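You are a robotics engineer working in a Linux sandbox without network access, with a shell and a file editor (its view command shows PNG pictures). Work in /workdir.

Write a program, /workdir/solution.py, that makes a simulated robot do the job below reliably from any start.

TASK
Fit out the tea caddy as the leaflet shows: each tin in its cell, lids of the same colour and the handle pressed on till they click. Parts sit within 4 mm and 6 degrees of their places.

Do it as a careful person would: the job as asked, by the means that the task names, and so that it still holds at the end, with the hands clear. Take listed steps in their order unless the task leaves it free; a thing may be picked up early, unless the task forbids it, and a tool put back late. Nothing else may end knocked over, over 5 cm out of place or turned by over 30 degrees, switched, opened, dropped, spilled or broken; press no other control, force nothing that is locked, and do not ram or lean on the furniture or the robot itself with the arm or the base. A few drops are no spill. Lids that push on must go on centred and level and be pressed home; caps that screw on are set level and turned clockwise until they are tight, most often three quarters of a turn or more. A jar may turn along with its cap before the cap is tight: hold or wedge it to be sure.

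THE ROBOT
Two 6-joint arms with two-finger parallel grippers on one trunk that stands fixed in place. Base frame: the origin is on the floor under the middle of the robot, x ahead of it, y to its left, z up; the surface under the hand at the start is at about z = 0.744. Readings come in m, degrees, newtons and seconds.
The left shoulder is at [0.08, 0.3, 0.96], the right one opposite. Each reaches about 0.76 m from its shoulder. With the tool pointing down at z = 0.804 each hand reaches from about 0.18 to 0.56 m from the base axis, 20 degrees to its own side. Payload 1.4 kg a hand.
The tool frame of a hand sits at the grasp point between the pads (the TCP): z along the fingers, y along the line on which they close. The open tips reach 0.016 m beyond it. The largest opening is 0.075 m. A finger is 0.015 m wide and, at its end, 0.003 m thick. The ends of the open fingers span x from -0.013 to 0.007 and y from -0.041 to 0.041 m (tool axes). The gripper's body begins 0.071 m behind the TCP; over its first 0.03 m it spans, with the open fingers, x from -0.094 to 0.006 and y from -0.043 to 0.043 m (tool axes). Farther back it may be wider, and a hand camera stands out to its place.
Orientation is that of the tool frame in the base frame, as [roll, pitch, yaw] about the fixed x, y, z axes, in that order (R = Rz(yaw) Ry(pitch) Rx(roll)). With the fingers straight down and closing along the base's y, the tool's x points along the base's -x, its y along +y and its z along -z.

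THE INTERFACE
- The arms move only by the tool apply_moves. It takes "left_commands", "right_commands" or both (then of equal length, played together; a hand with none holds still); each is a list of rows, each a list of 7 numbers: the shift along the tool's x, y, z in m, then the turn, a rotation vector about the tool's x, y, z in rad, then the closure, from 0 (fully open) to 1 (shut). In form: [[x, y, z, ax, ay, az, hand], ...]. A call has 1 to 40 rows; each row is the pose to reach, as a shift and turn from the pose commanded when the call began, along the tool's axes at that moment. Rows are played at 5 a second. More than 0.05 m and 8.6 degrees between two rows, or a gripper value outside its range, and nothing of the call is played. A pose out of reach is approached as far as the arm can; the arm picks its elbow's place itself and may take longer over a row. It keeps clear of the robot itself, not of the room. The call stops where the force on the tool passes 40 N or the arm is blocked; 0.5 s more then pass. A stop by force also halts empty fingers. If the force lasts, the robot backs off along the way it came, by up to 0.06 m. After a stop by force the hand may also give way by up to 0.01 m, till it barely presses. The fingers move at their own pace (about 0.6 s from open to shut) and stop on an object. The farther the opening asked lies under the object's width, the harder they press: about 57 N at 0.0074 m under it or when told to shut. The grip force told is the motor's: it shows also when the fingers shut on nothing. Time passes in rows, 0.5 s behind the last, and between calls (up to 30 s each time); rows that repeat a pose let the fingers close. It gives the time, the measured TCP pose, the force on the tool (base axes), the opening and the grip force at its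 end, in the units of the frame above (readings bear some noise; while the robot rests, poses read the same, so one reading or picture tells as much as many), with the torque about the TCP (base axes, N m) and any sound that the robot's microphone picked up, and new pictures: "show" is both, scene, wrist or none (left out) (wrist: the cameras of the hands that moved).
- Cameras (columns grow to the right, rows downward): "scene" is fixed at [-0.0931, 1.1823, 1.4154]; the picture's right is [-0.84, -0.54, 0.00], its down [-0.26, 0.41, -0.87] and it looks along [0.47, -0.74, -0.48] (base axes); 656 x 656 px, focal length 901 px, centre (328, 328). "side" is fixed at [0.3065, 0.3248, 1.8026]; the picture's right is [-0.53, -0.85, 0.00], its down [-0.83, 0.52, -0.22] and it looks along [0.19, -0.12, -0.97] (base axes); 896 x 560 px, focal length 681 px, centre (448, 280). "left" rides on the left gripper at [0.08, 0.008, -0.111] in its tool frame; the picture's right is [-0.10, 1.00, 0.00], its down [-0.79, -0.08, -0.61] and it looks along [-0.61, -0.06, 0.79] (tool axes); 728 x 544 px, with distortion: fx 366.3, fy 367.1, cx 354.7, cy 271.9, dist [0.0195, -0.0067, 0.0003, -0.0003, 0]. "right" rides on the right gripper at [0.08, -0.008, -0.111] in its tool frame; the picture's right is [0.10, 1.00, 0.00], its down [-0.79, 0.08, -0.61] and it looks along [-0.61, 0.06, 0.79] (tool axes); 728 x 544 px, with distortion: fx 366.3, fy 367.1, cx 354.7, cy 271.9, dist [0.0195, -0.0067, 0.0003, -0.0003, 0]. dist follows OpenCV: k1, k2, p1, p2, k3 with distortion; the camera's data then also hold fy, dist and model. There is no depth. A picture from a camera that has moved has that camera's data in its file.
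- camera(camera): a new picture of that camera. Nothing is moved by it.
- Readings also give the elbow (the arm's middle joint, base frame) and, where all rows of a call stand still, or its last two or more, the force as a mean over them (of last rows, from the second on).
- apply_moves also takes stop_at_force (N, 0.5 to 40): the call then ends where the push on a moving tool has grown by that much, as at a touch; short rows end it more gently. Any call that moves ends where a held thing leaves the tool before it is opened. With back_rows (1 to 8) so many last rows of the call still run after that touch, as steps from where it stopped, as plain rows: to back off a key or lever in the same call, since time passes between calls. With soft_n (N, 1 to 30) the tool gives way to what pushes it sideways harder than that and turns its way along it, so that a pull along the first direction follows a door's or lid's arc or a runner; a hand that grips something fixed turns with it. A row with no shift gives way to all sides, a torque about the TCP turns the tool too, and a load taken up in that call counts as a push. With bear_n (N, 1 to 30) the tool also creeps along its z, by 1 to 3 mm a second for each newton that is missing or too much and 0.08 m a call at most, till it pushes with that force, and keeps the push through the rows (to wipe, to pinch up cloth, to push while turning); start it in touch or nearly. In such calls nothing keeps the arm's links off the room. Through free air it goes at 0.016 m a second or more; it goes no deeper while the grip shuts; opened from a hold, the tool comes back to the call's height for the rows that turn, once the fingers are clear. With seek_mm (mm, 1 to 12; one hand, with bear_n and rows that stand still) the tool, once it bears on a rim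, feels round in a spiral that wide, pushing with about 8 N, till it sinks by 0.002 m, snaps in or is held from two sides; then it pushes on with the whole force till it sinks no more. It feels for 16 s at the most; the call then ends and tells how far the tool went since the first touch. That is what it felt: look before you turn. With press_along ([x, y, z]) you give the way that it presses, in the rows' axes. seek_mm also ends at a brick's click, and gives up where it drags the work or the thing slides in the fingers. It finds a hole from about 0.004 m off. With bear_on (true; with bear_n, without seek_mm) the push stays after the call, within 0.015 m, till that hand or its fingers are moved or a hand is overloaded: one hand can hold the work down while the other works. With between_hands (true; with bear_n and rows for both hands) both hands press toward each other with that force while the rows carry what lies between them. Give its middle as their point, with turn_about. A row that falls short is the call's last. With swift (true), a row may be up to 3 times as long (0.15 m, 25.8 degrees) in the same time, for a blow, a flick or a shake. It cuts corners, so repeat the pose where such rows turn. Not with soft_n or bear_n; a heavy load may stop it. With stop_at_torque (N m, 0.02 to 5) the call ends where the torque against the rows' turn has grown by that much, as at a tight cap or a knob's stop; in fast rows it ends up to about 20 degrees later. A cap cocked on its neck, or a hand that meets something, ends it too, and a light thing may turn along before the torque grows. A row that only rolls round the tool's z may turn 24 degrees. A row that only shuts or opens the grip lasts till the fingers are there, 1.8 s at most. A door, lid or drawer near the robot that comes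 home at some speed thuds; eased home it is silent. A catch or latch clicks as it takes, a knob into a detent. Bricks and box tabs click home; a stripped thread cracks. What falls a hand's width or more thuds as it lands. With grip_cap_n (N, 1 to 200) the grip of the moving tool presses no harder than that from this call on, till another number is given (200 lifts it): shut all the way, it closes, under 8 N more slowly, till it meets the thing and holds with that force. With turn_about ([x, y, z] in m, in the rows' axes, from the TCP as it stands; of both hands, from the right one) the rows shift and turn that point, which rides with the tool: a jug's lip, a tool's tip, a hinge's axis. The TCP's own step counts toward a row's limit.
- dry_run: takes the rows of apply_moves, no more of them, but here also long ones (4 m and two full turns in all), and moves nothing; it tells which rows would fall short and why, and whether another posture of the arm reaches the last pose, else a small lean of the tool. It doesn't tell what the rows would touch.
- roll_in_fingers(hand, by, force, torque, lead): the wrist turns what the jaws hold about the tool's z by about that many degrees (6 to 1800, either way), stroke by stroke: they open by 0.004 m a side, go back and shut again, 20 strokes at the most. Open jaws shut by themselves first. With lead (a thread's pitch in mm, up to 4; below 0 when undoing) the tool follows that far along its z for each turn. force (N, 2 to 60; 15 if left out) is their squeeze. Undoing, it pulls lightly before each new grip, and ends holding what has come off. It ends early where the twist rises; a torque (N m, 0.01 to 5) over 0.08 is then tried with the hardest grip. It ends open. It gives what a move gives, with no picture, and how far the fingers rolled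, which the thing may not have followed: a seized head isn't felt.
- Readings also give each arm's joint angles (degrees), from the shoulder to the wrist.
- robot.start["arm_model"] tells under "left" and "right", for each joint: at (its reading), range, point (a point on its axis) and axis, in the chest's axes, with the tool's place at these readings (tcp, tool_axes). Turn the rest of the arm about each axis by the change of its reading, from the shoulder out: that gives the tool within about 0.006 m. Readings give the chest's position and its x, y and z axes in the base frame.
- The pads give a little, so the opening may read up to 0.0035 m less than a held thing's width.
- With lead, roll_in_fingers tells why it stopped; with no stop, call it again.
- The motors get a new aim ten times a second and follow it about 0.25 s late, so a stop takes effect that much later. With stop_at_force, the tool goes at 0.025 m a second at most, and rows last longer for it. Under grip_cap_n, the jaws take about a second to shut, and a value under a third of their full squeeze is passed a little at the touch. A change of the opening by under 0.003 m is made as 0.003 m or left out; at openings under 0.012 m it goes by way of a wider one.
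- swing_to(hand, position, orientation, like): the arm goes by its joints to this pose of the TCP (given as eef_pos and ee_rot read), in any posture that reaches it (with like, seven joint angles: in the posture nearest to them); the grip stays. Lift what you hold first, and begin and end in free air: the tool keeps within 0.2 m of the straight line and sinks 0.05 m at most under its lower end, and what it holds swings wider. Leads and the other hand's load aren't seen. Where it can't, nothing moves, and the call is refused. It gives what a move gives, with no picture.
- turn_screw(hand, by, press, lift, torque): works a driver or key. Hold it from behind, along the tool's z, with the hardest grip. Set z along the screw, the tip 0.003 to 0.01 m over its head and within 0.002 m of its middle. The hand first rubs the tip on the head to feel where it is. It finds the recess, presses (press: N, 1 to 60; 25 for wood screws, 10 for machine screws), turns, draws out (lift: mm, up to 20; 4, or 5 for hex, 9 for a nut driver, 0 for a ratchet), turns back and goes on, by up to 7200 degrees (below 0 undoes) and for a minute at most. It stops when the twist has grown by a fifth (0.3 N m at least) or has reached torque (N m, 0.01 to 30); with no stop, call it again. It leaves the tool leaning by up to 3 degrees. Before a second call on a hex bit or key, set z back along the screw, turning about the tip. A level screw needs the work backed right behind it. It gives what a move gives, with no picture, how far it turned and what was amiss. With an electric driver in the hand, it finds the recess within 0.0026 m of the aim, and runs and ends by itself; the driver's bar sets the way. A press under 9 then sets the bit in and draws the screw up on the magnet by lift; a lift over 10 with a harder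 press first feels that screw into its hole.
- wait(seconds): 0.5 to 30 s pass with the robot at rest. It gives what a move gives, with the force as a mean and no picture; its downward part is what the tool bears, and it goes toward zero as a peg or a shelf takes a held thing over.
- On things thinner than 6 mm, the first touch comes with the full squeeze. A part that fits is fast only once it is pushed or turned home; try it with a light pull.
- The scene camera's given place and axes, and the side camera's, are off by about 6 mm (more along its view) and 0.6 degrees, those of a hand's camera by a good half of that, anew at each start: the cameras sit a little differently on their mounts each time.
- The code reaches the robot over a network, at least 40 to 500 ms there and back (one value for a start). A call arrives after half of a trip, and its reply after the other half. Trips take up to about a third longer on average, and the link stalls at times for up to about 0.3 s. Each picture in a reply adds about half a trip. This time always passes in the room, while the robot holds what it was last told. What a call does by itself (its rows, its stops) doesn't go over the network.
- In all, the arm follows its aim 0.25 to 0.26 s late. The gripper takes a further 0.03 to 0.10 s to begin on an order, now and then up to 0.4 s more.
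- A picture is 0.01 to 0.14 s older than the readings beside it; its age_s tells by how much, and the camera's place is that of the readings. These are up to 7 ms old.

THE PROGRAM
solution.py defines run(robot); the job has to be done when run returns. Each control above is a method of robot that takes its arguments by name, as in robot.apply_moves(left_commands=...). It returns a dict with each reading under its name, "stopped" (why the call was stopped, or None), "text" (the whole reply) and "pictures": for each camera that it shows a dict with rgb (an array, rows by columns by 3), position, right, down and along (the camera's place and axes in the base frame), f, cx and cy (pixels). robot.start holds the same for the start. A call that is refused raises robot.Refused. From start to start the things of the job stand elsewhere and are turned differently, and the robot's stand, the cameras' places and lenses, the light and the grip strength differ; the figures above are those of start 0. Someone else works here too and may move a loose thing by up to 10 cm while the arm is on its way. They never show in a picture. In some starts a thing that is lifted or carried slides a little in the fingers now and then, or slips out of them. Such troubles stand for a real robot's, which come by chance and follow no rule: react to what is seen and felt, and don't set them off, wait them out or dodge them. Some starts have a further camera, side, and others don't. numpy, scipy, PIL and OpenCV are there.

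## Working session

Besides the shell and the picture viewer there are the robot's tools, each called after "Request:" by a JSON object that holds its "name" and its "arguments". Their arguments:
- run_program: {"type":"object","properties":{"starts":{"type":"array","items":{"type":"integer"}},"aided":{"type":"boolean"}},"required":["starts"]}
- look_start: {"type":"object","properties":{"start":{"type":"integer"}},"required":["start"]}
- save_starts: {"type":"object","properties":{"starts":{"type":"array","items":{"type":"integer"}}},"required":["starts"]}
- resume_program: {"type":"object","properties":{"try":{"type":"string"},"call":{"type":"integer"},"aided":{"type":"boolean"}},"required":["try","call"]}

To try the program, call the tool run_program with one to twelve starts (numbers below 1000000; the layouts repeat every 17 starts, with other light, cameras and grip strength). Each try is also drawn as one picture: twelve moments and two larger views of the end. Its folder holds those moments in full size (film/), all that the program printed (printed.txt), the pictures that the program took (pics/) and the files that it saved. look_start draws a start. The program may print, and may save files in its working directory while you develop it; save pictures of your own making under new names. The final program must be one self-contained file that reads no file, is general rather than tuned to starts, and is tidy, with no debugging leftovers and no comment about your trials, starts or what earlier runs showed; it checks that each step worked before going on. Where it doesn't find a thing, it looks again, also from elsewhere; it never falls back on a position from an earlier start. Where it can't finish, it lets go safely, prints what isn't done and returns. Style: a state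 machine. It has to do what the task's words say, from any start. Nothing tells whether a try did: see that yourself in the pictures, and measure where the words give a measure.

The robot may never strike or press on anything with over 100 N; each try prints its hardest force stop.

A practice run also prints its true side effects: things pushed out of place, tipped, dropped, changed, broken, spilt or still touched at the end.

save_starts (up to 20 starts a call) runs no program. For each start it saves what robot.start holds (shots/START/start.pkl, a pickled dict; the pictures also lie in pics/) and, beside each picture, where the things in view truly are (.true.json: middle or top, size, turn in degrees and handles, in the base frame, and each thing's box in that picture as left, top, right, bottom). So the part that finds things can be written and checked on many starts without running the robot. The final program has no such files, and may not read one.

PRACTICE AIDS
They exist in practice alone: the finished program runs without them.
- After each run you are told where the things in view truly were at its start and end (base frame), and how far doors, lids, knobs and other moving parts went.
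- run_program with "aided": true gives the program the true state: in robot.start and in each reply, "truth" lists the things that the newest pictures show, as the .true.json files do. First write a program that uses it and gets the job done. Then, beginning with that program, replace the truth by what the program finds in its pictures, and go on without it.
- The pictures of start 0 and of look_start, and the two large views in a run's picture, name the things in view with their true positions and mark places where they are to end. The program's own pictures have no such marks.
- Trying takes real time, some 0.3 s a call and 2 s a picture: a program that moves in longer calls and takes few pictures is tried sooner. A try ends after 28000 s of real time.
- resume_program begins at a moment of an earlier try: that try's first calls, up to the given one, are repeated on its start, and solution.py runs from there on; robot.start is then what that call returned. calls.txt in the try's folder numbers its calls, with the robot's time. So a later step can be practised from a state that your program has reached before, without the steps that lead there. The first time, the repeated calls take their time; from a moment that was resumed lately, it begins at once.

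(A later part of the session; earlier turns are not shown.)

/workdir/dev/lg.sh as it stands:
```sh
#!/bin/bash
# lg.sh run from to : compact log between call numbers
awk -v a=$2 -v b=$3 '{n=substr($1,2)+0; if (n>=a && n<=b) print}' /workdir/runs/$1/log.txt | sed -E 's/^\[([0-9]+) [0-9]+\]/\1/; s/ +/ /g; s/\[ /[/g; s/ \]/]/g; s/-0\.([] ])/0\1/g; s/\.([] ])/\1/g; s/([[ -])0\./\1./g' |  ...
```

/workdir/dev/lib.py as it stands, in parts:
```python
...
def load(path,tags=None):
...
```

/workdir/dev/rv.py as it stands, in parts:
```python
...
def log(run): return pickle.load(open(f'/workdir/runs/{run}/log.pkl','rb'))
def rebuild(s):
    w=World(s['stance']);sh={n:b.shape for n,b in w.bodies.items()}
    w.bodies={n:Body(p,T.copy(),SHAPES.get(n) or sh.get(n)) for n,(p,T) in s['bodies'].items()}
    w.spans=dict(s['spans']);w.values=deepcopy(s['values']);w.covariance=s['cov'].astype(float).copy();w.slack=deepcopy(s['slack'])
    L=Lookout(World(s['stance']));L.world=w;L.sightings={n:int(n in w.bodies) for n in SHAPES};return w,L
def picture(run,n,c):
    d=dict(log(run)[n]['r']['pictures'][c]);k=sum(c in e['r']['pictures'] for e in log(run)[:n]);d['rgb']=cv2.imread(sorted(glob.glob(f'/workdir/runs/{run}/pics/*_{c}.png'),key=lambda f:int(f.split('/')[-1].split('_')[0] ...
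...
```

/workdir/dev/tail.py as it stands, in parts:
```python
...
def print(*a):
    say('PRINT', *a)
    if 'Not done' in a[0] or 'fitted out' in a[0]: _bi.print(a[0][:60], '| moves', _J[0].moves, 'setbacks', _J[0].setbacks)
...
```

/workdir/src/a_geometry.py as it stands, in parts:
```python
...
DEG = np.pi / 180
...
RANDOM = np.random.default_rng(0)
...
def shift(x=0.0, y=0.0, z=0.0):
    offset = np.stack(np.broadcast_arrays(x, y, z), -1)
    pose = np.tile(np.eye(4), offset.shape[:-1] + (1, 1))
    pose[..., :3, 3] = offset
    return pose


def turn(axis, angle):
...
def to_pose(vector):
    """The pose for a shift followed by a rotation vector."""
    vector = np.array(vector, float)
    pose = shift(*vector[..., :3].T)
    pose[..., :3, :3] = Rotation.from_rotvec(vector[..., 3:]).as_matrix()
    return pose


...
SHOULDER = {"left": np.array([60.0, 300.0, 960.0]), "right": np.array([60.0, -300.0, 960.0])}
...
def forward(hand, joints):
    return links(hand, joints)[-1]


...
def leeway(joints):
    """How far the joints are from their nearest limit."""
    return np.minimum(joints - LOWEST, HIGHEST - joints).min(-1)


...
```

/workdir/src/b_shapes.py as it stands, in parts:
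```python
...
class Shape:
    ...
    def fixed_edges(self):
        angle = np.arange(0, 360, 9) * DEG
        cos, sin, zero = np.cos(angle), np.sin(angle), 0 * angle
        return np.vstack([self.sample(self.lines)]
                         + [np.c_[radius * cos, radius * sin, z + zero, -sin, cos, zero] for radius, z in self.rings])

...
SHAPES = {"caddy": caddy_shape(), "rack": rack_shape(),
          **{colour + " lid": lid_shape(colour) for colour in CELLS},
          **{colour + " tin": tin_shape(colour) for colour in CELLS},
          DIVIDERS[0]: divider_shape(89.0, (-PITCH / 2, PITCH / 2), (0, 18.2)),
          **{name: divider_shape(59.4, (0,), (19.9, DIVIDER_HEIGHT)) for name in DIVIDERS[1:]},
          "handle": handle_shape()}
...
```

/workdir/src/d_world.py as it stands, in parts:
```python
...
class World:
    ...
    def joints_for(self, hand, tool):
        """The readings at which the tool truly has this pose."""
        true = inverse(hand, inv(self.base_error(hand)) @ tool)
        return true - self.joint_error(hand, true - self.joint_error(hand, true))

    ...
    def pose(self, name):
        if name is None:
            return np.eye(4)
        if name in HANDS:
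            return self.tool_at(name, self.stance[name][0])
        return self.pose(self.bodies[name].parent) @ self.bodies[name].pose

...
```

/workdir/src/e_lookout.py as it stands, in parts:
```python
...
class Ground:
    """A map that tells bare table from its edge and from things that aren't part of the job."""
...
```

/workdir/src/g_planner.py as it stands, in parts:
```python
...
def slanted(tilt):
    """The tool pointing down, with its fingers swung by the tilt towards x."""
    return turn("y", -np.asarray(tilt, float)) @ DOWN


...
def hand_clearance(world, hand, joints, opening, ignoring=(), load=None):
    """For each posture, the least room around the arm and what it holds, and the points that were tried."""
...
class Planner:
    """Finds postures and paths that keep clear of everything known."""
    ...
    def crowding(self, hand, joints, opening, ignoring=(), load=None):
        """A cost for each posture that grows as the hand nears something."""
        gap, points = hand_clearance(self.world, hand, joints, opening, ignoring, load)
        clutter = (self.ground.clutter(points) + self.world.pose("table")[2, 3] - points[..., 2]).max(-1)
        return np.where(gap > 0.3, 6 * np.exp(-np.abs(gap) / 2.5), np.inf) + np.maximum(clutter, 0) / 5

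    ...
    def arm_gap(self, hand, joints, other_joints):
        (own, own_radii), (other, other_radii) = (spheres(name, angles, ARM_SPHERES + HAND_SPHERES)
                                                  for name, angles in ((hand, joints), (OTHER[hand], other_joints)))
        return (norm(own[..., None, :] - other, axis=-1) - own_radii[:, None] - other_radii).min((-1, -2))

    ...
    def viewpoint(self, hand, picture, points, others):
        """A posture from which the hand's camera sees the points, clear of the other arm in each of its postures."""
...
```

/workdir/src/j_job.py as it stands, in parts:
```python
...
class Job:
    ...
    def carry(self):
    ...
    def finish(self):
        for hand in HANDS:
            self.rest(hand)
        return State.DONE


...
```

```bash
cd /workdir && ls runs | tail -12; cat dev/x2.py dev/keys.py dev/x3.py dev/lib.py dev/fake.py dev/plan.py dev/ed.py; dev/lg.sh 015_start29 0 75 130
```

```text
013_start9
014_start0
014_start22
015_start15
015_start22
015_start23
015_start27
015_start29
015_start33
015_start9
016_start23
016_start29
def main(job):
    key = round(job.robot.start['left_eef_pos'][0] * 1e4), round(job.robot.start['right_eef_pos'][1] * 1e4)
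    if key in KEYS_A: job.todo = [*DIVIDERS, 'handle']
    else: job.todo = [*TINS[:2], *LIDS[:2], 'handle']
    def recover():
        m = job.move
        if job.setbacks > 5: return State.FINISH
        if m and m.name in job.todo and job.planner.load(m.hand) and job.arms.opening(m.hand) > 2: return State.FINISH
        if m and job.arms.closure[m.hand] == 1: return State.RELEASE
        if m and m.name in job.todo and job.world.bodies[m.name].parent not in ('table', 'rack'): job.todo.remove(m.name)
        return State.CHOOSE
    job.recover = recover
    job.run()
import sys; sys.path.insert(0,'/workdir/dev')
import util
print(sys.argv[1],'=',[(round(util.start(i)['left_eef_pos'][0]*1e4),round(util.start(i)['right_eef_pos'][1]*1e4)) for i in map(int,sys.argv[2:])])
def main(j):
    A = j.arms; R = {}
    Q = {'left': stand_by('left', -10, 430, -70, 20, 5), 'right': stand_by('right', 10, 520, -70, 35, 35)}
    for h in HANDS: A.set_opening(h, 8)
    A.follow({h: between(A.joints(h), Q[h]) for h in HANDS})
    Fr = {h: FRICTION + FRICTION_PER_LEVER * np.abs(World.levers(h, Q[h])) for h in HANDS}
    for k in (1, 2, 3):
        q = {h: A.joints(h) for h in HANDS}; e = np.eye(6)[k] * (-1 if k < 3 else 1)
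        for n in range(14):
            A.play({h: [q[h] + e * (Fr[h] + (n - 1) * .2 * DEG)] for h in HANDS})
            for h in HANDS: R.setdefault(('stair', k, h), []).append(A.command[h] - A.joints(h))
    S = np.array([1, 1, -1, 1, 1, 1.])
    W = {'two1': [(-1, -1), (-1, -1), (1, 1), (1, 1), (0, 0)],
         'two1hold': [(-1, -1), (-1, -1), (1, 1), (1, 1)],
         'ramp': [(-1, -1), (-1, -3), (-1, -3), (1, -2), (1, -1), (1, 0), (1, 0)],
         'rampback': [(-1, -1), (-1, -3), (-1, -3), (1, -2), (1, -1), (1, 0), (0, 0)],
         'fast10': [((-1) ** k * 1.8 * (1 - k / 10), (-1) ** k * .5 * (1 - k / 10)) for k in range(11)],
         'fast20': [((-1) ** k * 1.8 * (1 - k / 20), (-1) ** k * .5 * (1 - k / 20)) for k in range(21)],
         'slow20': [((-1) ** (k // 2) * 1.8 * (1 - k / 30), (-1) ** (k // 2) * .5 * (1 - k / 20)) for k in range(20)] + [(0, 0)]}
    for name, w in W.items():
        for t in range(8):
            c = {h: Q[h] + RANDOM.normal(size=6) * .25 * DEG for h in HANDS}; rows = {}
            for h in HANDS:
                r = [A.command[h]]
                for a, b in w: r += list(ramp(h, r[-1], c[h] + S * (a * Fr[h] + b * DEG)))
                rows[h] = r[1:]
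            A.play(rows)
            for h in HANDS: R.setdefault((name, len(w), h), []).append(np.r_[A.joints(h) - c[h], len(rows[h]) * DEG])
    _pk.dump((Q, R), open('R.pkl', 'wb'))
import glob,sys,pickle,time
sys.path.insert(0,'/workdir/dev')
import util
from util import things,mont
for _f in sorted(glob.glob('/workdir/src/[a-y]_*.py')): exec(compile(open(_f).read(),_f,'exec'))
np.set_printoptions(precision=2,suppress=True,linewidth=200)
def stance_of(r): return {h:(read_joints(r,h),r[h+'_width']*1e3) for h in HANDS}
def load(path,tags=None):
    out=[];truth={}
    for k,(tag,qc,r) in enumerate(pickle.load(open(path+'/log.pkl','rb'))):
        for t in r.get('truth') or []: truth.setdefault((t['name'],) if 'short' not in t['name'] else (t['name'],tuple(np.round(t['centre'],2))),t)
        if tags and tag not in tags or 'left_width' not in r: continue
        for c,d in (r.get('pictures') or {}).items():
            if 1:
                p=Picture(c,d);p.stance=stance_of(r);p.tag=tag;p.k=k;out.append(p)
    return out,list(truth.values())
def new_world(pics):
    w=World(pics[0].stance)
    for h in HANDS:
        p=next((p for p in pics if p.camera==h+' camera'),None)
        if p: w.put(p.camera,h,inv(forward(h,p.stance[h][0]))@p.told_pose,spread(2.5,2.5,3.5,.35,.35,.35))
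    w.put('table',None,shift(z=742),spread(z=7))
    return w
def overlay(w,p,names=None,z=1,g=.8):
    im=cv2.resize((255*(p.rgb[:,:,::-1]/255)**g).astype(np.uint8),None,fx=z,fy=z,interpolation=cv2.INTER_CUBIC)
    for n,b in list(w.bodies.items()):
        if b.shape and (not names or n in names):
            e,_=w.visible_edges(p,n,np.zeros(6))
            for u in p.project(carry(inv(w.pose(p.camera))@w.pose(n),e[:,:3])): cv2.circle(im,tuple(np.round(((u+.5)*z-.5)*16).astype(int).tolist()),14,(255,0,255) if b.parent in HANDS else (0,255,0),-1,cv2.LINE_AA,4)
    return im
def put_truth(w,truth,only=None):
    for t in truth:
        n=t['name'];c=np.array(t['centre'])*1e3
        if n=='tea caddy':
            if 'caddy' not in w.bodies: w.put('caddy','table',shift(*c[:2])@turn('z',t['yaw']*DEG),spread(.3,.3,yaw=.3),CADDY)
        elif only: pass
        elif 'tea tin' in n: w.put(n.split()[0]+' tin','table',shift(*c[:2]),spread(.3,.3),TIN)
        elif 'tin lid' in n: w.put(n.split()[0]+' lid','table',shift(*c[:2]),spread(.3,.3),LID)
"""kinematic stand-in for the robot, perception stubbed with the saved truth"""
import sys; sys.path.insert(0,'/workdir/dev')
import util,numpy as np
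G={};exec(compile(open('/workdir/solution.py').read(),'/workdir/solution.py','exec'),G);globals().update(G)
class Fake:
    class Refused(Exception): pass
    def __init__(s,i):
        s.i=i;s.start=util.start(i);s.T={h:read_tool(s.start,h) for h in HANDS};s.w={h:75. for h in HANDS};s.t=0;s.calls=0;s.q={h:read_joints(s.start,h) for h in HANDS}
    def reply(s):
        r=dict(stopped=None,text='',time_s=s.t,pictures=s.start['pictures'])
        for h in HANDS:
            q=s.q[h];T=forward(h,q);a=q/DEG*([-1,1,1,1,-1,-1] if h=='left' else 1)+[0,0,90,0,90,0]
            r.update({h+'_eef_pos':T[:3,3]/1e3,h+'_ee_rot':Rotation.from_matrix(T[:3,:3]).as_euler('xyz',degrees=True),h+'_joint angles':np.insert(a,2,0),h+'_width':s.w[h]/1e3,h+'_contact_force':[0,0,0]})
        return r
    def swing_to(s,**k): return s.reply()
    def apply_moves(s,**k):
        s.calls+=1
        for h in HANDS:
            R=k.get(h+'_commands')
            if R:
                R=np.array(R);assert len(R)<=40;V=to_pose(np.vstack([np.zeros(6),R[:,:6]*[1e3,1e3,1e3,1,1,1]]));d=to_vector(inv(V[:-1])@V[1:])
                assert norm(d[:,:3],axis=1).max()<50 and norm(d[:,3:],axis=1).max()<8.6*DEG,d
                for c in inverse(h,s.T[h]@V[1:]):
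                    F=FRICTION+FRICTION_PER_LEVER*abs(World.levers(h,s.q[h]));s.q[h]=np.clip(s.q[h],c-F,c+F)
                s.T[h]=s.T[h]@V[-1];s.w[h]=75*(1-R[-1,6]) or G['_J'][0].move.handling.width;n=len(R)
        s.t+=n*.2+.8;return s.reply()
def fill(w,L,i):
    th=util.things(i);z=np.mean([t['foot_top_z'][0] for t in th if ' tin' in t['name']])*1e3
    w.put('table',None,shift(z=z),spread())
    for t in th:
        n={'tea caddy':'caddy','long divider':'rack'}.get(t['name']) or (t['name'].split()[0]+(' lid' if 'lid' in t['name'] else ' tin'))
        if n in ON_TABLE: L.place(w,n,shift(*np.array(t['centre'][:2])*1e3)@turn('z',t['yaw']*DEG*(n in('caddy','rack'))),spread())
    for n in w.bodies:
        if n in SHAPES: L.sightings[n]=5
    L.label_votes=5
def stub(i):
    def study(L,p,wanted=()):
        w=L.world
        if 'caddy' not in w.bodies: fill(w,L,i)
        if p.hand and p.camera not in w.bodies: w.put(p.camera,p.hand,inv(forward(p.hand,w.stance[p.hand][0]))@p.told_pose,spread())
        return [n for n in SHAPES if n in w.bodies]
    Lookout.study=study
    pr=Job.press
    def press(j):
        r=pr(j);j.arms.settle(j.move.hand,j.over_seat(0),.3);return r
    Job.press=press
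    Arms.push=lambda *a:None
    def gs(g,w,p):
        import os,pickle
        f='/workdir/maps/%d.pkl'%i
        if os.path.exists(f): g.views,g.votes=pickle.load(open(f,'rb'))
        else: g.views+=1;g.votes+=1
    Ground.study=gs
if __name__=='__main__':
    import os;os.chdir('/tmp');i=int(sys.argv[1]);stub(i);G['run'](Fake(i));T=G['_TXT'];print('\n'.join(T) if len(sys.argv)>2 else '\n'.join(l for l in T if ('MOVE' in l and ('table' in l or float(l.split('cost ')[1].split()[0])>6)) or 'Trace' in l or 'PRINT' in l)[:1100])
"""strategy alone, moves applied by teleport"""
import sys; sys.path.insert(0,'/workdir/dev')
from lib import *
import os
def setup(i):
    w=World({h:(REST[h],8) for h in HANDS});L=Lookout(w);G=Ground()
    th=util.things(i);z=np.mean([t['foot_top_z'][0] for t in th if ' tin' in t['name']])*1e3
    w.put('table',None,shift(z=z),spread())
    for t in th:
        n={'tea caddy':'caddy','long divider':'rack'}.get(t['name']) or (t['name'].split()[0]+(' lid' if 'lid' in t['name'] else ' tin'))
        if n in ON_TABLE: L.place(w,n,shift(*np.array(t['centre'][:2])*1e3)@turn('z',t['yaw']*DEG*(n in('caddy','rack'))),spread())
    f='/workdir/maps/%d.pkl'%i
    if os.path.exists(f): G.views,G.votes=pickle.load(open(f,'rb'))
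    else:
        G.views+=5;G.votes+=5*(G.cells[:,0]>min(w.pose(n)[0,3] for n in w.riders('table'))-45)
    G.finish(w);return w,G
def sh(n): return ''.join(x[:1] if i==0 else x[0].upper() for i,x in enumerate(n.split()))
def plan(i):
    w,G=setup(i);S=Strategy(Planner(w,G));todo=[n for s in STEPS for n in s];out=[];t0=time.time()
    if any(n not in w.bodies for n in ON_TABLE): return '%d incomplete truth'%i
    home=w.bodies['rack'].pose
    while len(out)<40:
        m=S.next_move(todo) if todo else S.restoring('rack',home)
        if not m:
            if not todo:
                if norm((w.bodies['rack'].pose-home)[:3,3])>40: out.append('FAIL-restore')
                break
            n=todo.pop(0);out.append('FAIL-'+sh(n));w.put(n,S.seats[n].parent,S.seats[n].pose,spread());continue
        d=norm((m.seat.pose-w.bodies[m.name].pose)[:2,3]);tilt=np.arccos(-m.grip[2,2])/DEG
        if m.seat.parent=='table': out.append('[%s %s%.0f d%.0f]'%(m.name if ' ' not in m.name else sh(m.name),m.hand[0],tilt,d))
        else: out.append('%s:%s%.0f%s'%(sh(m.name),m.hand[0],tilt,'(%.0f)'%m.cost if m.cost>4.5 else ''));todo.remove(m.name)
        w.put(m.name,m.seat.parent,m.seat.pose if not SHAPES[m.name].rings else shift(*m.seat.pose[:3,3]),spread())
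    return '%d %.0fs '%(i,time.time()-t0)+' '.join(out)
if __name__=='__main__':
    from multiprocessing import Pool
    with Pool(2) as p:
        for r in p.imap(plan,[int(a) for a in sys.argv[1:]]): print(r,flush=True)
def sub(path, a, b):
    path=path if path.startswith('/') else '/workdir/'+path
    s=open(path).read(); assert s.count(a)==1,(path,a,s.count(a)); open(path,'w').write(s.replace(a,b))
def between(path, a, b, new):
    """replace from the start of a up to the start of b"""
    path=path if path.startswith('/') else '/workdir/'+path
    s=open(path).read(); assert s.count(a)==1,(path,a,s.count(a)); i=s.index(a); j=s.index(b,i+1) if b else len(s); open(path,'w').write(s[:i]+new+s[j:])
A,B,C,D,E,F,G,H,J=['src/%s.py'%n for n in 'a_geometry b_shapes c_picture d_world e_lookout f_arms g_planner h_strategy j_job'.split()]
0 SURVEY
0 look ssrl ca ra grL reL yeL blL orL puL grT reT blT orT puT loD fiSD seSD ha 17 
2 look lr ca ra grL reL yeL blL orL puL grT reT blT orT puT loD fiSD seSD ha 17 
4 look lr ca ra grL reL yeL blL orL grT reT yeT blT orT puT loD fiSD seSD ha 17 
6 look lr ca ra grL reL yeL orL puL grT reT yeT blT orT puT loD fiSD seSD ha 17 
8 look lr ca ra grL yeL blL orL puL grT reT yeT blT puT loD fiSD seSD ha 16 
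8 == MOVE long divider right -> caddy cost 5.0 tilt 40 from [564 -134] to [436 131]
8 REACH
11 look r ra loD 4 
11 GRIP
12 go err [2.9 -3.5 4.2] [.7 .3 -.4] 
13 go err [-1.6 2.7 1] [-.2 -.2 .6] 
14 go err [.3 .4 -.9] [0 -.1 -.1] 
15 go err [.5 .3 -.6] [-.3 .2 -.1] 
16 fingers 0 4.30 59.30
16 CARRY
17 go err [.9 -1.2 .9] [0 0 -.2] 
20 look r ca loD 9 [-4.6 .6 47.8 -4.7 -3.4 46.4] lean [.4 -1]
20 ENTER
21 go err [1 -1.1 -1.6] [0 -.1 .3] [-1.8 -.6 47.6 -1.8 -1.4 47.7] lean [-.1 -.1]
22 go err [4.3 1.8 3.1] [-.3 .7 .3] [-1.8 2.1 39 -1.8 2.1 36.7] lean [.7 -.5]
23 go err [1.2 -.6 2] [.1 .1 -.1] [.3 -.6 40.8 .3 -.7 40.5] lean [.1 .1]
24 go err [-2.5 -.9 -1.9] [.2 -.2 -.2] [.8 -1.1 45.7 .8 -1 46.3] lean [-.2 .3]
25 look r ca loD 9 [.4 -.7 45.5 .4 -.6 45.3] lean [0 .2]
26 go err [-1.4 -.2 -1.4] [0 .1 0] [.1 -.2 43.7 .1 -.2 43.3] lean [.1 .1]
27 go err [-1.6 -.2 -1.8] [-.1 -.2 .1] [.2 -.2 43.7 .2 -.1 44.2] lean [-.2 -.1]
28 go err [3.6 .9 4] [.1 -.2 -.1] [-.2 .8 35.8 -.2 .9 36.5] lean [-.2 .2]
29 look r ca loD 8 [-.2 .1 36.2 -.2 0 36.7] lean [-.2 .3]
30 go err [-3.4 -.2 -3.2] [.1 -.3 -.2] [.7 -.4 34.3 .7 -.2 35] lean [-.3 .2]
30 PRESS
31 go err [-1.7 -.2 -2.2] [.3 -.2 -.2] [0 -.4 -.6 0 -.4 .1] lean [-.2 .4]
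31 RELEASE
32 push [0 0 0] felt [-.7, -1.7, -1.1] [.3 -.8 -.1 .3 -.8 .7] lean [-.3 .4]
33 fingers 13 12.90 .10
34 go err [-.1 .1 -.1] [-.4 .3 .3] [.3 -.8 -.1 .3 -.8 .7] lean [-.3 .4]
34 CHECK
35 look r ca loD 7 [1.2 3.5 -2.2 1.2 3.3 -.9] lean [-.4 -5.6]
35 PRINT CHECK: the long divider isn't home
35 == MOVE first short divider right -> caddy cost 1.5 tilt 25 from [528 -151] to [441 101]
35 REACH
37 look r 2 
37 PRINT REACH: the first short divider isn't where it was
37 SEARCH
38 look r 2 
39 look r 2 
41 look l ca 10 
42 look l ca 10 
43 look r ra fiSD 5 
43 == MOVE first short divider right -> caddy cost 1.5 tilt 25 from [525 -152] to [440 101]
43 REACH
45 look r ra fiSD 4 
45 GRIP
46 go err [-1.2 1.5 -1.3] [-.6 .2 .4] 
47 go err [-.1 -1 .8] [.3 -.2 .4] 
48 go err [.3 -.3 .6] [.2 -.1 .4] 
49 fingers 0 4.10 59.20
49 CARRY
50 go err [.3 1 .4] [-.1 0 -.6] 
52 look r ca ra fiSD 6 [-2.6 -.2 53.1 -2.6 0 51.7] lean [.7 -.2]
52 ENTER
53 go err [.7 .7 3.7] [-.1 .1 0] [.9 .8 43.4 .9 .8 43.2] lean [.1 -.1]
54 go err [-1.7 1.3 -.1] [0 -.2 0] [1.7 1.3 43.8 1.7 1.3 44.2] lean [-.2 0]
55 go err [-2.7 1.4 -2.3] [-.2 -.3 .1] [1.7 1.5 46 1.7 1.5 46.7] lean [-.3 -.2]
56 go err [4.6 -1 3.5] [0 .5 -.1] [-3 -1.1 38.1 -3 -.9 37.2] lean [.5 .1]
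57 look r ca ra fiSD 5 [-3.8 -1.9 38.2 -3.8 -1.8 37.2] lean [.5 .3]
58 go err [1.6 -.6 .5] [.2 .1 0] [-1.3 -.7 40.5 -1.3 -.8 40.2] lean [.1 .2]
59 go err [-1.3 1.3 -.1] [-.1 -.2 0] [1.2 1.3 42 1.2 1.4 42.3] lean [-.2 0]
60 go err [-1.6 .4 -1.2] [-.2 -.1 .1] [1 .6 43.2 1 .5 43.4] lean [-.1 -.2]
61 look r ca ra 4 [.5 -.1 43 .5 -.2 42.9] lean [0 -.1]
62 go err [2.9 -1.4 1.1] [.3 .3 -.2] [-2.4 -1.6 38.4 -2.4 -1.5 37.7] lean [.3 .3]
63 go err [.2 .2 -.2] [0 0 -.1] [-.3 .1 40.6 -.3 .2 40.6] lean [0 .1]
64 go err [.5 -.3 .1] [-.1 .3 .1] [-.6 -.2 40.4 -.6 -.2 39.8] lean [.3 -.2]
65 look r ca ra fiSD 5 [-.5 -.3 40.5 -.5 -.3 40.5] lean [0 -.2]
66 go err [-.3 -.1 .1] [-.2 -.1 .1] [.4 0 40.5 .4 0 40.8] lean [-.1 -.2]
67 go err [.5 .3 .2] [-.1 -.2 0] [-.3 .3 40 -.3 .4 40.4] lean [-.2 -.1]
68 go err [.4 .3 .1] [0 .1 0] [-.4 .2 40.4 -.4 .3 40.1] lean [.1 0]
69 look r ca ra 4 [-.9 -1 40.4 -.9 -1.1 39.8] lean [.3 .2]
70 go err [-2.2 0 -3.8] [-.3 -.3 .2] [.6 .3 44.7 .6 .2 45.3] lean [-.3 -.4]
71 go err [-1.7 1 -3.5] [-.2 -.4 0] [.3 1.1 44.1 .3 1.2 44.9] lean [-.4 -.2]
72 go err [2 .2 2.5] [.3 .2 -.2] [-1 0 37.5 -1 .1 37.1] lean [.2 .3]
73 look r ca ra fiSD 5 [-1.8 -.4 37.6 -1.8 -.3 36.9] lean [.4 .4]
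74 go err [-.1 .3 .3] [0 -.1 0] [.3 .3 29.8 .3 .4 29.9] lean [-.1 0]
74 PRESS
75 go err [-2.4 1 -3.5] [-.1 0 0] [.7 1.1 1.2 .7 1.2 1.2] lean [0 -.1]
75 RELEASE
```

View /workdir/start0/pics/000_scene.png

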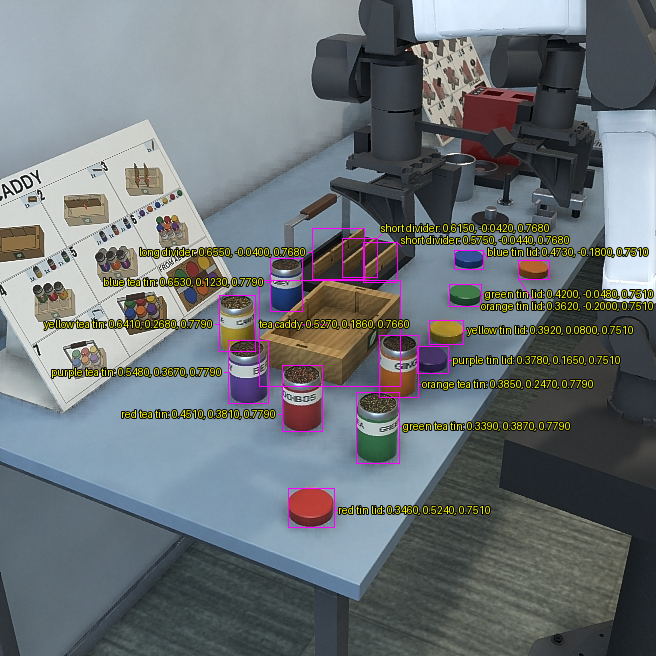

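```bash
cd /workdir && export OMP_NUM_THREADS=1 && cat > /tmp/a.py <<'E'
import sys; sys.path.insert(0,'/workdir/dev')
from lib import *
for run in ('016_start23','016_start29'):
    Q,R=pickle.load(open(f'runs/{run}/R.pkl','rb'))
    for k,v in R.items():
        v=np.array(v)
        if k[0]=='stair':
            if run.endswith('23'): print(k,(v[:,k[1]]/DEG).round(2))
        elif k[0] in ('two1','two1hold','ramp','rampback'):
            h=k[2];P=forward(h,Q[h]+v[:,:6])[:,:3,3]-forward(h,Q[h])[:3,3]
            print(run[-2:],k[0],h[0],'mean',(v[:,:6].mean(0)/DEG).round(2),'sd',(v[:,:6].std(0)/DEG).round(2),'mm sd',P.std(0))
E
python /tmp/a.py
```

```text
('stair', 1, 'left') [-1.33 -1.51 -1.71 -1.89 -2.08 -2.28 -1.69 -1.85 -2.02 -2.21 -2.16 -1.92 -2.1  -2.29]
('stair', 1, 'right') [-1.41 -1.58 -1.77 -1.98 -2.17 -2.36 -2.   -2.19 -2.23 -2.09 -2.29 -2.07 -2.25 -2.43]
('stair', 2, 'left') [-0.83 -1.02 -0.96 -0.74 -0.83 -1.04 -0.62 -0.82 -1.02 -0.73 -0.91 -1.11 -0.62 -0.52]
('stair', 2, 'right') [-1.02 -0.91 -1.06 -0.72 -0.92 -0.61 -0.31 -0.52 -0.63 -0.84 -0.51 -0.19 -0.4  -0.46]
('stair', 3, 'left') [0.52 0.69 0.51 0.54 0.74 0.78 0.95 1.1  1.28 1.05 1.04 1.17 1.39 0.8 ]
('stair', 3, 'right') [0.64 0.76 0.77 0.87 0.92 1.06 1.13 0.48 0.58 0.78 0.75 0.84 0.76 0.97]
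23 two1 l mean [ 0.5   0.73 -0.26  0.18  0.51  0.4 ] sd [0.11 0.17 0.14 0.18 0.06 0.08] mm sd [0.73 0.73 0.85]
23 two1 r mean [ 0.54  1.06 -0.95  0.84  0.52  0.52] sd [0.07 0.22 0.2  0.14 0.11 0.09] mm sd [0.45 0.53 1.27]
23 two1hold l mean [ 1.18  1.03 -0.37  0.5   1.05  0.86] sd [0.06 0.21 0.3  0.2  0.09 0.05] mm sd [0.5 0.4 0.6]
23 two1hold r mean [ 1.12  1.36 -0.72  0.95  0.91  1.07] sd [0.09 0.16 0.3  0.25 0.14 0.08] mm sd [0.6  0.69 0.44]
23 ramp l mean [-0.01  0.24  0.41 -0.27  0.21 -0.03] sd [0.05 0.2  0.3  0.18 0.11 0.08] mm sd [0.52 0.22 0.42]
23 ramp r mean [0.06 0.47 0.06 0.21 0.07 0.21] sd [0.05 0.07 0.13 0.11 0.08 0.05] mm sd [0.22 0.39 0.21]
23 rampback l mean [-0.16 -0.24  0.94 -0.73 -0.47 -0.51] sd [0.03 0.18 0.23 0.09 0.04 0.06] mm sd [0.6  0.27 0.39]
23 rampback r mean [-0.15  0.07  0.57 -0.29 -0.48 -0.35] sd [0.04 0.14 0.3  0.16 0.06 0.06] mm sd [0.69 0.29 0.52]
29 two1 l mean [ 0.57  0.86 -0.32  0.1   0.56  0.45] sd [0.11 0.23 0.37 0.18 0.08 0.09] mm sd [1.12 0.74 1.5 ]
29 two1 r mean [ 0.63  0.98 -0.38  0.5   0.57  0.46] sd [0.06 0.19 0.15 0.19 0.05 0.08] mm sd [0.59 0.55 1.47]
29 two1hold l mean [ 1.19  1.15 -0.59  0.43  1.12  0.95] sd [0.08 0.16 0.28 0.23 0.12 0.13] mm sd [0.68 0.49 0.55]
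29 two1hold r mean [ 1.39  1.71 -1.25  1.24  1.02  0.93] sd [0.07 0.41 0.82 0.45 0.13 0.12] mm sd [1.68 0.62 1.05]
29 ramp l mean [ 0.02  0.16  0.5  -0.37  0.11 -0.1 ] sd [0.06 0.16 0.31 0.14 0.09 0.04] mm sd [0.76 0.51 0.8 ]
29 ramp r mean [0.21 0.47 0.04 0.13 0.2  0.09] sd [0.06 0.17 0.24 0.16 0.09 0.07] mm sd [0.58 0.42 0.6 ]
29 rampback l mean [-0.12 -0.02  0.5  -0.58 -0.43 -0.46] sd [0.05 0.07 0.2  0.19 0.06 0.09] mm sd [0.56 0.3  0.6 ]
29 rampback r mean [ 0.01  0.03  0.68 -0.38 -0.46 -0.44] sd [0.05 0.25 0.47 0.33 0.04 0.07] mm sd [0.83 0.43 0.8 ]
```

```bash
cd /workdir && export OMP_NUM_THREADS=1 && dev/lg.sh 015_start29 76 135 120 | grep -v "go err" | head -40; cat > /tmp/a.py <<'E'
import sys; sys.path.insert(0,'/workdir/dev')
from rv import *
for run in ('015_start29','015_start33','015_start9'):
    L=log(run);last=None
    for e in L:
        T=e['r'].get('truth') or []
        c=[t for t in T if t['name']=='tea caddy']
        if c:
            C=shift(*np.array(c[0]['centre'][:2])*1e3,c[0]['foot_top_z'][0]*1e3)@turn('z',c[0]['yaw']*DEG)
            s=[]
            for t in T:
                if 'divider' in t['name']:
                    p=carry(inv(C),[np.array(t['centre'])*1e3])[0]
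                    if norm(p[:2])<50 and p[2]<60: s.append('%s %s z%s'%(t['name'][0],p.round(),(np.array(t['foot_top_z'])*1e3-C[2,3]-6).round()))
            if s and s!=last: print(run[-2:],e['n'],s)
            last=s
print(T[0])
E
python /tmp/a.py
```

```text
76 push [0 0 0] felt [-4.7, -5.5, -.3] [1.6 1.8 1.7 1.6 1.9 1.9] lean [-.1 -.2]
77 fingers 13 12.90 .10
78 CHECK
79 look r ca ra fiSD 7 [2.7 3.7 -1.4 2.6 3.4 2.2] lean [-1.7 -4.8]
79 PRINT CHECK: the first short divider isn't home
79 == MOVE second short divider left -> caddy cost 1.8 tilt 35 from [486 -171] to [431 160]
79 REACH
82 look l seSD 2 
82 GRIP
89 fingers 0 4.10 58.90
89 CARRY
92 look l ca ra seSD 8 [.5 -1.8 53.9 .5 -2.4 53.8] lean [.1 .2]
92 ENTER
97 look l ca ra seSD 8 [1.1 -.4 43.2 1.1 -.5 43.7] lean [-.2 0]
99 look l ca ra seSD 8 [.6 .3 41.3 .6 .3 41.4] lean [0 -.2]
103 look l ca ra seSD 8 [0 .2 40 0 .2 39.7] lean [.1 .1]
109 look l ca ra seSD 8 [-1.9 1.4 41.6 -1.9 1.3 40.5] lean [.5 -.4]
113 look l ca ra seSD 8 [.1 .9 40.8 .1 .3 40.9] lean [0 -.3]
116 look l ca ra seSD 8 [.4 -.8 40.7 .4 -.6 40.6] lean [0 .1]
120 look l ca ra seSD 8 [.4 -.5 40.5 .4 -.3 40.6] lean [0 .1]
124 look l ca ra seSD 8 [-1.9 .3 39.5 -1.9 .1 38.9] lean [.3 .1]
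125 PRESS
127 push [0 0 -8] felt [-.1, -.1, 11.3] [32.3 -17.8 28.3 31.4 -15.1 42.3] lean [-6.8 3.2]
128 push [0 0 -16] felt [-.8, .9, 18.9] [28.5 -15.8 25.6 27.9 -13.5 38.2] lean [-6.1 2.9]
129 push [0 0 -24] felt [-2.2, -2.0, 26.5] [24.5 -13.2 20.1 24 -11.3 30.7] lean [-5.1 2.3]
130 push [0 0 -30] felt [-.9, -2.5, 27.6] [24.3 -13.2 20 23.9 -11.3 30.5] lean [-5.1 2.3]
131 push [0 0 -35] felt [3.7, -2.8, 21.3] [20.7 -9.4 12.9 20.5 -7.5 20.8] lean [-3.9 1.7]
131 RELEASE
132 push [0 0 0] felt [2.3, .1, -3.1] 
133 fingers 13 12.90 .10
134 CHECK
135 look l 0 
29 31 ['l [ 1.  1. 25.] z[ 0. 39.]']
29 33 ['l [ 1.  1. 25.] z[ 0. 38.]']
29 74 ['l [ 1.  1. 25.] z[ 0. 38.]', 's [30.  1. 54.] z[29. 68.]']
29 75 ['l [ 0.  0. 25.] z[ 0. 38.]', 's [29.  0. 26.] z[ 0. 39.]']
29 77 ['l [ 0.  0. 25.] z[ 0. 38.]', 's [29.  0. 25.] z[ 0. 38.]']
29 126 ['l [-0.  0. 25.] z[ 0. 38.]', 's [30.  1. 25.] z[ 0. 38.]']
29 128 ['l [-1.  0. 25.] z[ 0. 38.]', 's [29.  1. 25.] z[ 0. 38.]']
29 130 ['l [-0.  0. 25.] z[ 0. 38.]', 's [30.  1. 25.] z[ 0. 38.]']
29 131 ['l [ 0.  1. 25.] z[ 0. 38.]', 's [-29.   1.  50.] z[12. 76.]', 's [30.  0. 25.] z[ 0. 38.]']
29 132 ['l [ 0.  0. 25.] z[ 0. 38.]', 's [30. -1. 25.] z[ 0. 38.]']
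29 133 ['l [ 0.  0. 25.] z[ 0. 38.]', 's [-38.   4.  47.] z[38. 43.]', 's [30. -1. 25.] z[ 0. 38.]']
33 97 ['l [-1. -0. 59.] z[33. 73.]']
33 98 ['l [-1. -0. 26.] z[ 0. 40.]']
33 100 ['l [ 0.  0. 25.] z[ 0. 38.]']
33 145 ['l [-1. -0. 25.] z[ 0. 38.]']
33 211 ['l [ 0.  0. 25.] z[ 0. 38.]', 's [29.  1. 57.] z[29. 72.]']
33 212 ['l [-0.  0. 25.] z[ 0. 38.]', 's [29.  0. 31.] z[ 4. 46.]']
33 213 ['l [-0.  1. 25.] z[ 0. 38.]', 's [29.  1. 25.] z[ 0. 38.]']
33 233 ['l [-0.  0. 25.] z[ 0. 38.]', 's [29.  0. 25.] z[ 0. 38.]']
33 270 ['l [-0.  0. 25.] z[ 0. 38.]', 's [-30.   2.  58.] z[28. 76.]', 's [29.  0. 25.] z[ 0. 38.]']
33 271 ['l [-1. -0. 25.] z[ 0. 38.]', 's [-30.   3.  57.] z[27. 76.]', 's [29.  0. 25.] z[ 0. 38.]']
33 272 ['l [-1. -0. 25.] z[ 0. 38.]', 's [-30.   3.  56.] z[24. 76.]', 's [29.  0. 25.] z[ 0. 38.]']
33 273 ['l [-1.  1. 25.] z[ 0. 38.]', 's [-31.   3.  54.] z[20. 76.]', 's [29.  0. 25.] z[ 0. 38.]']
33 274 ['l [-1. -0. 25.] z[ 0. 38.]', 's [-31.   2.  53.] z[17. 76.]', 's [29.  0. 25.] z[ 0. 38.]']
33 275 ['l [-1. -0. 25.] z[ 0. 38.]', 's [-31.   3.  51.] z[14. 76.]', 's [29.  0. 25.] z[ 0. 38.]']
33 276 ['l [-1. -0. 25.] z[ 0. 38.]', 's [-31.   3.  51.] z[13. 76.]', 's [29.  0. 25.] z[ 0. 38.]']
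33 277 ['l [-1. -0. 25.] z[ 0. 38.]', 's [-30.   5.  47.] z[ 5. 77.]', 's [29.  0. 25.] z[ 0. 38.]']
33 338 ['l [ 0.  0. 25.] z[ 0. 38.]', 's [-30.   5.  47.] z[ 5. 77.]', 's [29.  0. 25.] z[ 0. 38.]']
33 340 ['l [ 0. -0. 25.] z[ 0. 38.]', 's [-30.   4.  47.] z[ 5. 77.]', 's [29.  1. 25.] z[ 0. 38.]']
33 346 ['l [ 0.  0. 25.] z[ 0. 38.]', 's [-30.   5.  47.] z[ 5. 77.]', 's [29.  0. 25.] z[ 0. 38.]']
t9 131 ['l [ 0.  0. 59.] z[31. 74.]']
t9 132 ['l [ 0.  0. 27.] z[ 0. 42.]']
t9 134 ['l [ 0.  0. 25.] z[ 0. 38.]']
t9 180 ['l [-1.  0. 25.] z[ 0. 38.]', 's [-30.  -2.  48.] z[ 7. 76.]']
t9 181 ['l [-1. -1. 25.] z[ 0. 38.]', 's [-30.  -2.  46.] z[ 4. 76.]']
t9 182 ['l [-1. -1. 25.] z[ 0. 38.]', 's [-30.  -2.  46.] z[ 4. 77.]']
t9 184 ['l [-1. -1. 25.] z[ 0. 38.]', 's [-30.  -2.  46.] z[ 4. 76.]']
t9 257 ['l [-1. -1. 25.] z[ 0. 38.]', 's [29. -1. 57.] z[31. 71.]', 's [-30.  -2.  46.] z[ 4. 76.]']
t9 258 ['l [-1. -1. 25.] z[ 0. 38.]', 's [29. -1. 26.] z[ 0. 40.]', 's [-29.  -2.  46.] z[ 4. 76.]']
t9 259 ['l [-1. -1. 25.] z[ 0. 38.]', 's [29. -1. 26.] z[ 0. 39.]', 's [-29.  -2.  46.] z[ 4. 76.]']
t9 260 ['l [-1. -1. 25.] z[ 0. 38.]', 's [29. -1. 25.] z[ 0. 38.]', 's [-29.  -2.  46.] z[ 4. 76.]']
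t9 270 ['l [-1.  0. 25.] z[ 0. 38.]', 's [29. -0. 25.] z[ 0. 38.]', 's [-31.  -2.  46.] z[ 4. 77.]']
t9 282 ['l [ 0.  0. 25.] z[ 0. 38.]', 's [30. -0. 25.] z[ 0. 38.]', 's [-30.  -2.  46.] z[ 4. 77.]']
{'name': 'tea caddy', 'centre': [0.526, 0.24, 0.768], 'size': [0.21, 0.129, 0.044], 'yaw': -88.0, 'tilt': 0, 'foot_top_z': [0.746, 0.79]}
```

```bash
cd /workdir && export OMP_NUM_THREADS=1 && cat > /tmp/a.py <<'E'
import sys; sys.path.insert(0,'/workdir/dev')
from rv import *
run='015_start29';w,L=rebuild(log(run)[20]['world']);G=Ground();G.views,G.votes=pickle.load(open(f'runs/{run}/map.pkl','rb'));G.finish(w)
self=Planner(w,G);hand='left';pic=picture(run,8,'left');world=w
points=carry(w.pose('long divider'),SHAPES['long divider'].fixed_edges[::4,:3]);count=1500;middle=points.mean(0)
bearing = np.arctan2(*(middle - SHOULDER[hand])[1::-1]) + RANDOM.uniform(-1.5, 1.5, count)
distance = RANDOM.uniform(220, 420, count)
aim = to_pose(np.c_[np.zeros((count, 3)), RANDOM.uniform((-0.55, 0.15, -1), (0.55, 0.6, 1), (count, 3))])
tools = (shift(*middle) @ turn("z", bearing) @ slanted(RANDOM.uniform(0.2, 1.15, count)) @ shift(z=-distance) @ aim @ shift(*-world.bodies[pic.camera].pose[:3, 3]))
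joints = world.joints_for(hand, tools);good = leeway(joints) > 5 * DEG;print(good.sum())
good[good] = self.arm_gap(hand, joints[good], w.stance['right'][0]) > 35;print(good.sum())
print(np.sort(self.crowding(hand, joints[good], 10))[::20]*1000, np.sort(hand_clearance(w,hand,joints[good],10)[0])[::20])
v=self.viewpoint(hand,pic,points,[w.stance['right'][0]]);print(v if v is None else v/DEG)
print([(e['n'],e['by'],[k[0] for k in e['kw'] if 'comm' in k]) for e in log(run)[16:22]], [(e['n'],e['by'],[k[0] for k in e['kw'] if 'comm' in k]) for e in log(run)[36:44]])
E
python /tmp/a.py
```

```text
774
192
[49.38 49.38 49.38 49.38 49.38 49.38 49.38 49.38 49.38 49.38] [12. 12. 12. 12. 12. 12. 12. 12. 12. 12.]
None
[(16, 'g', ['r']), (17, 'go', ['r']), (18, 'travel', ['r']), (19, 'travel', ['r']), (20, 'look', ['r']), (21, 'go', ['r'])] [(36, 'travel', ['r']), (37, 'look', ['r']), (38, 'look', ['r']), (39, 'look', ['r']), (40, 'travel', ['r']), (41, 'look', ['l']), (42, 'look', ['l']), (43, 'look', ['r'])]
```

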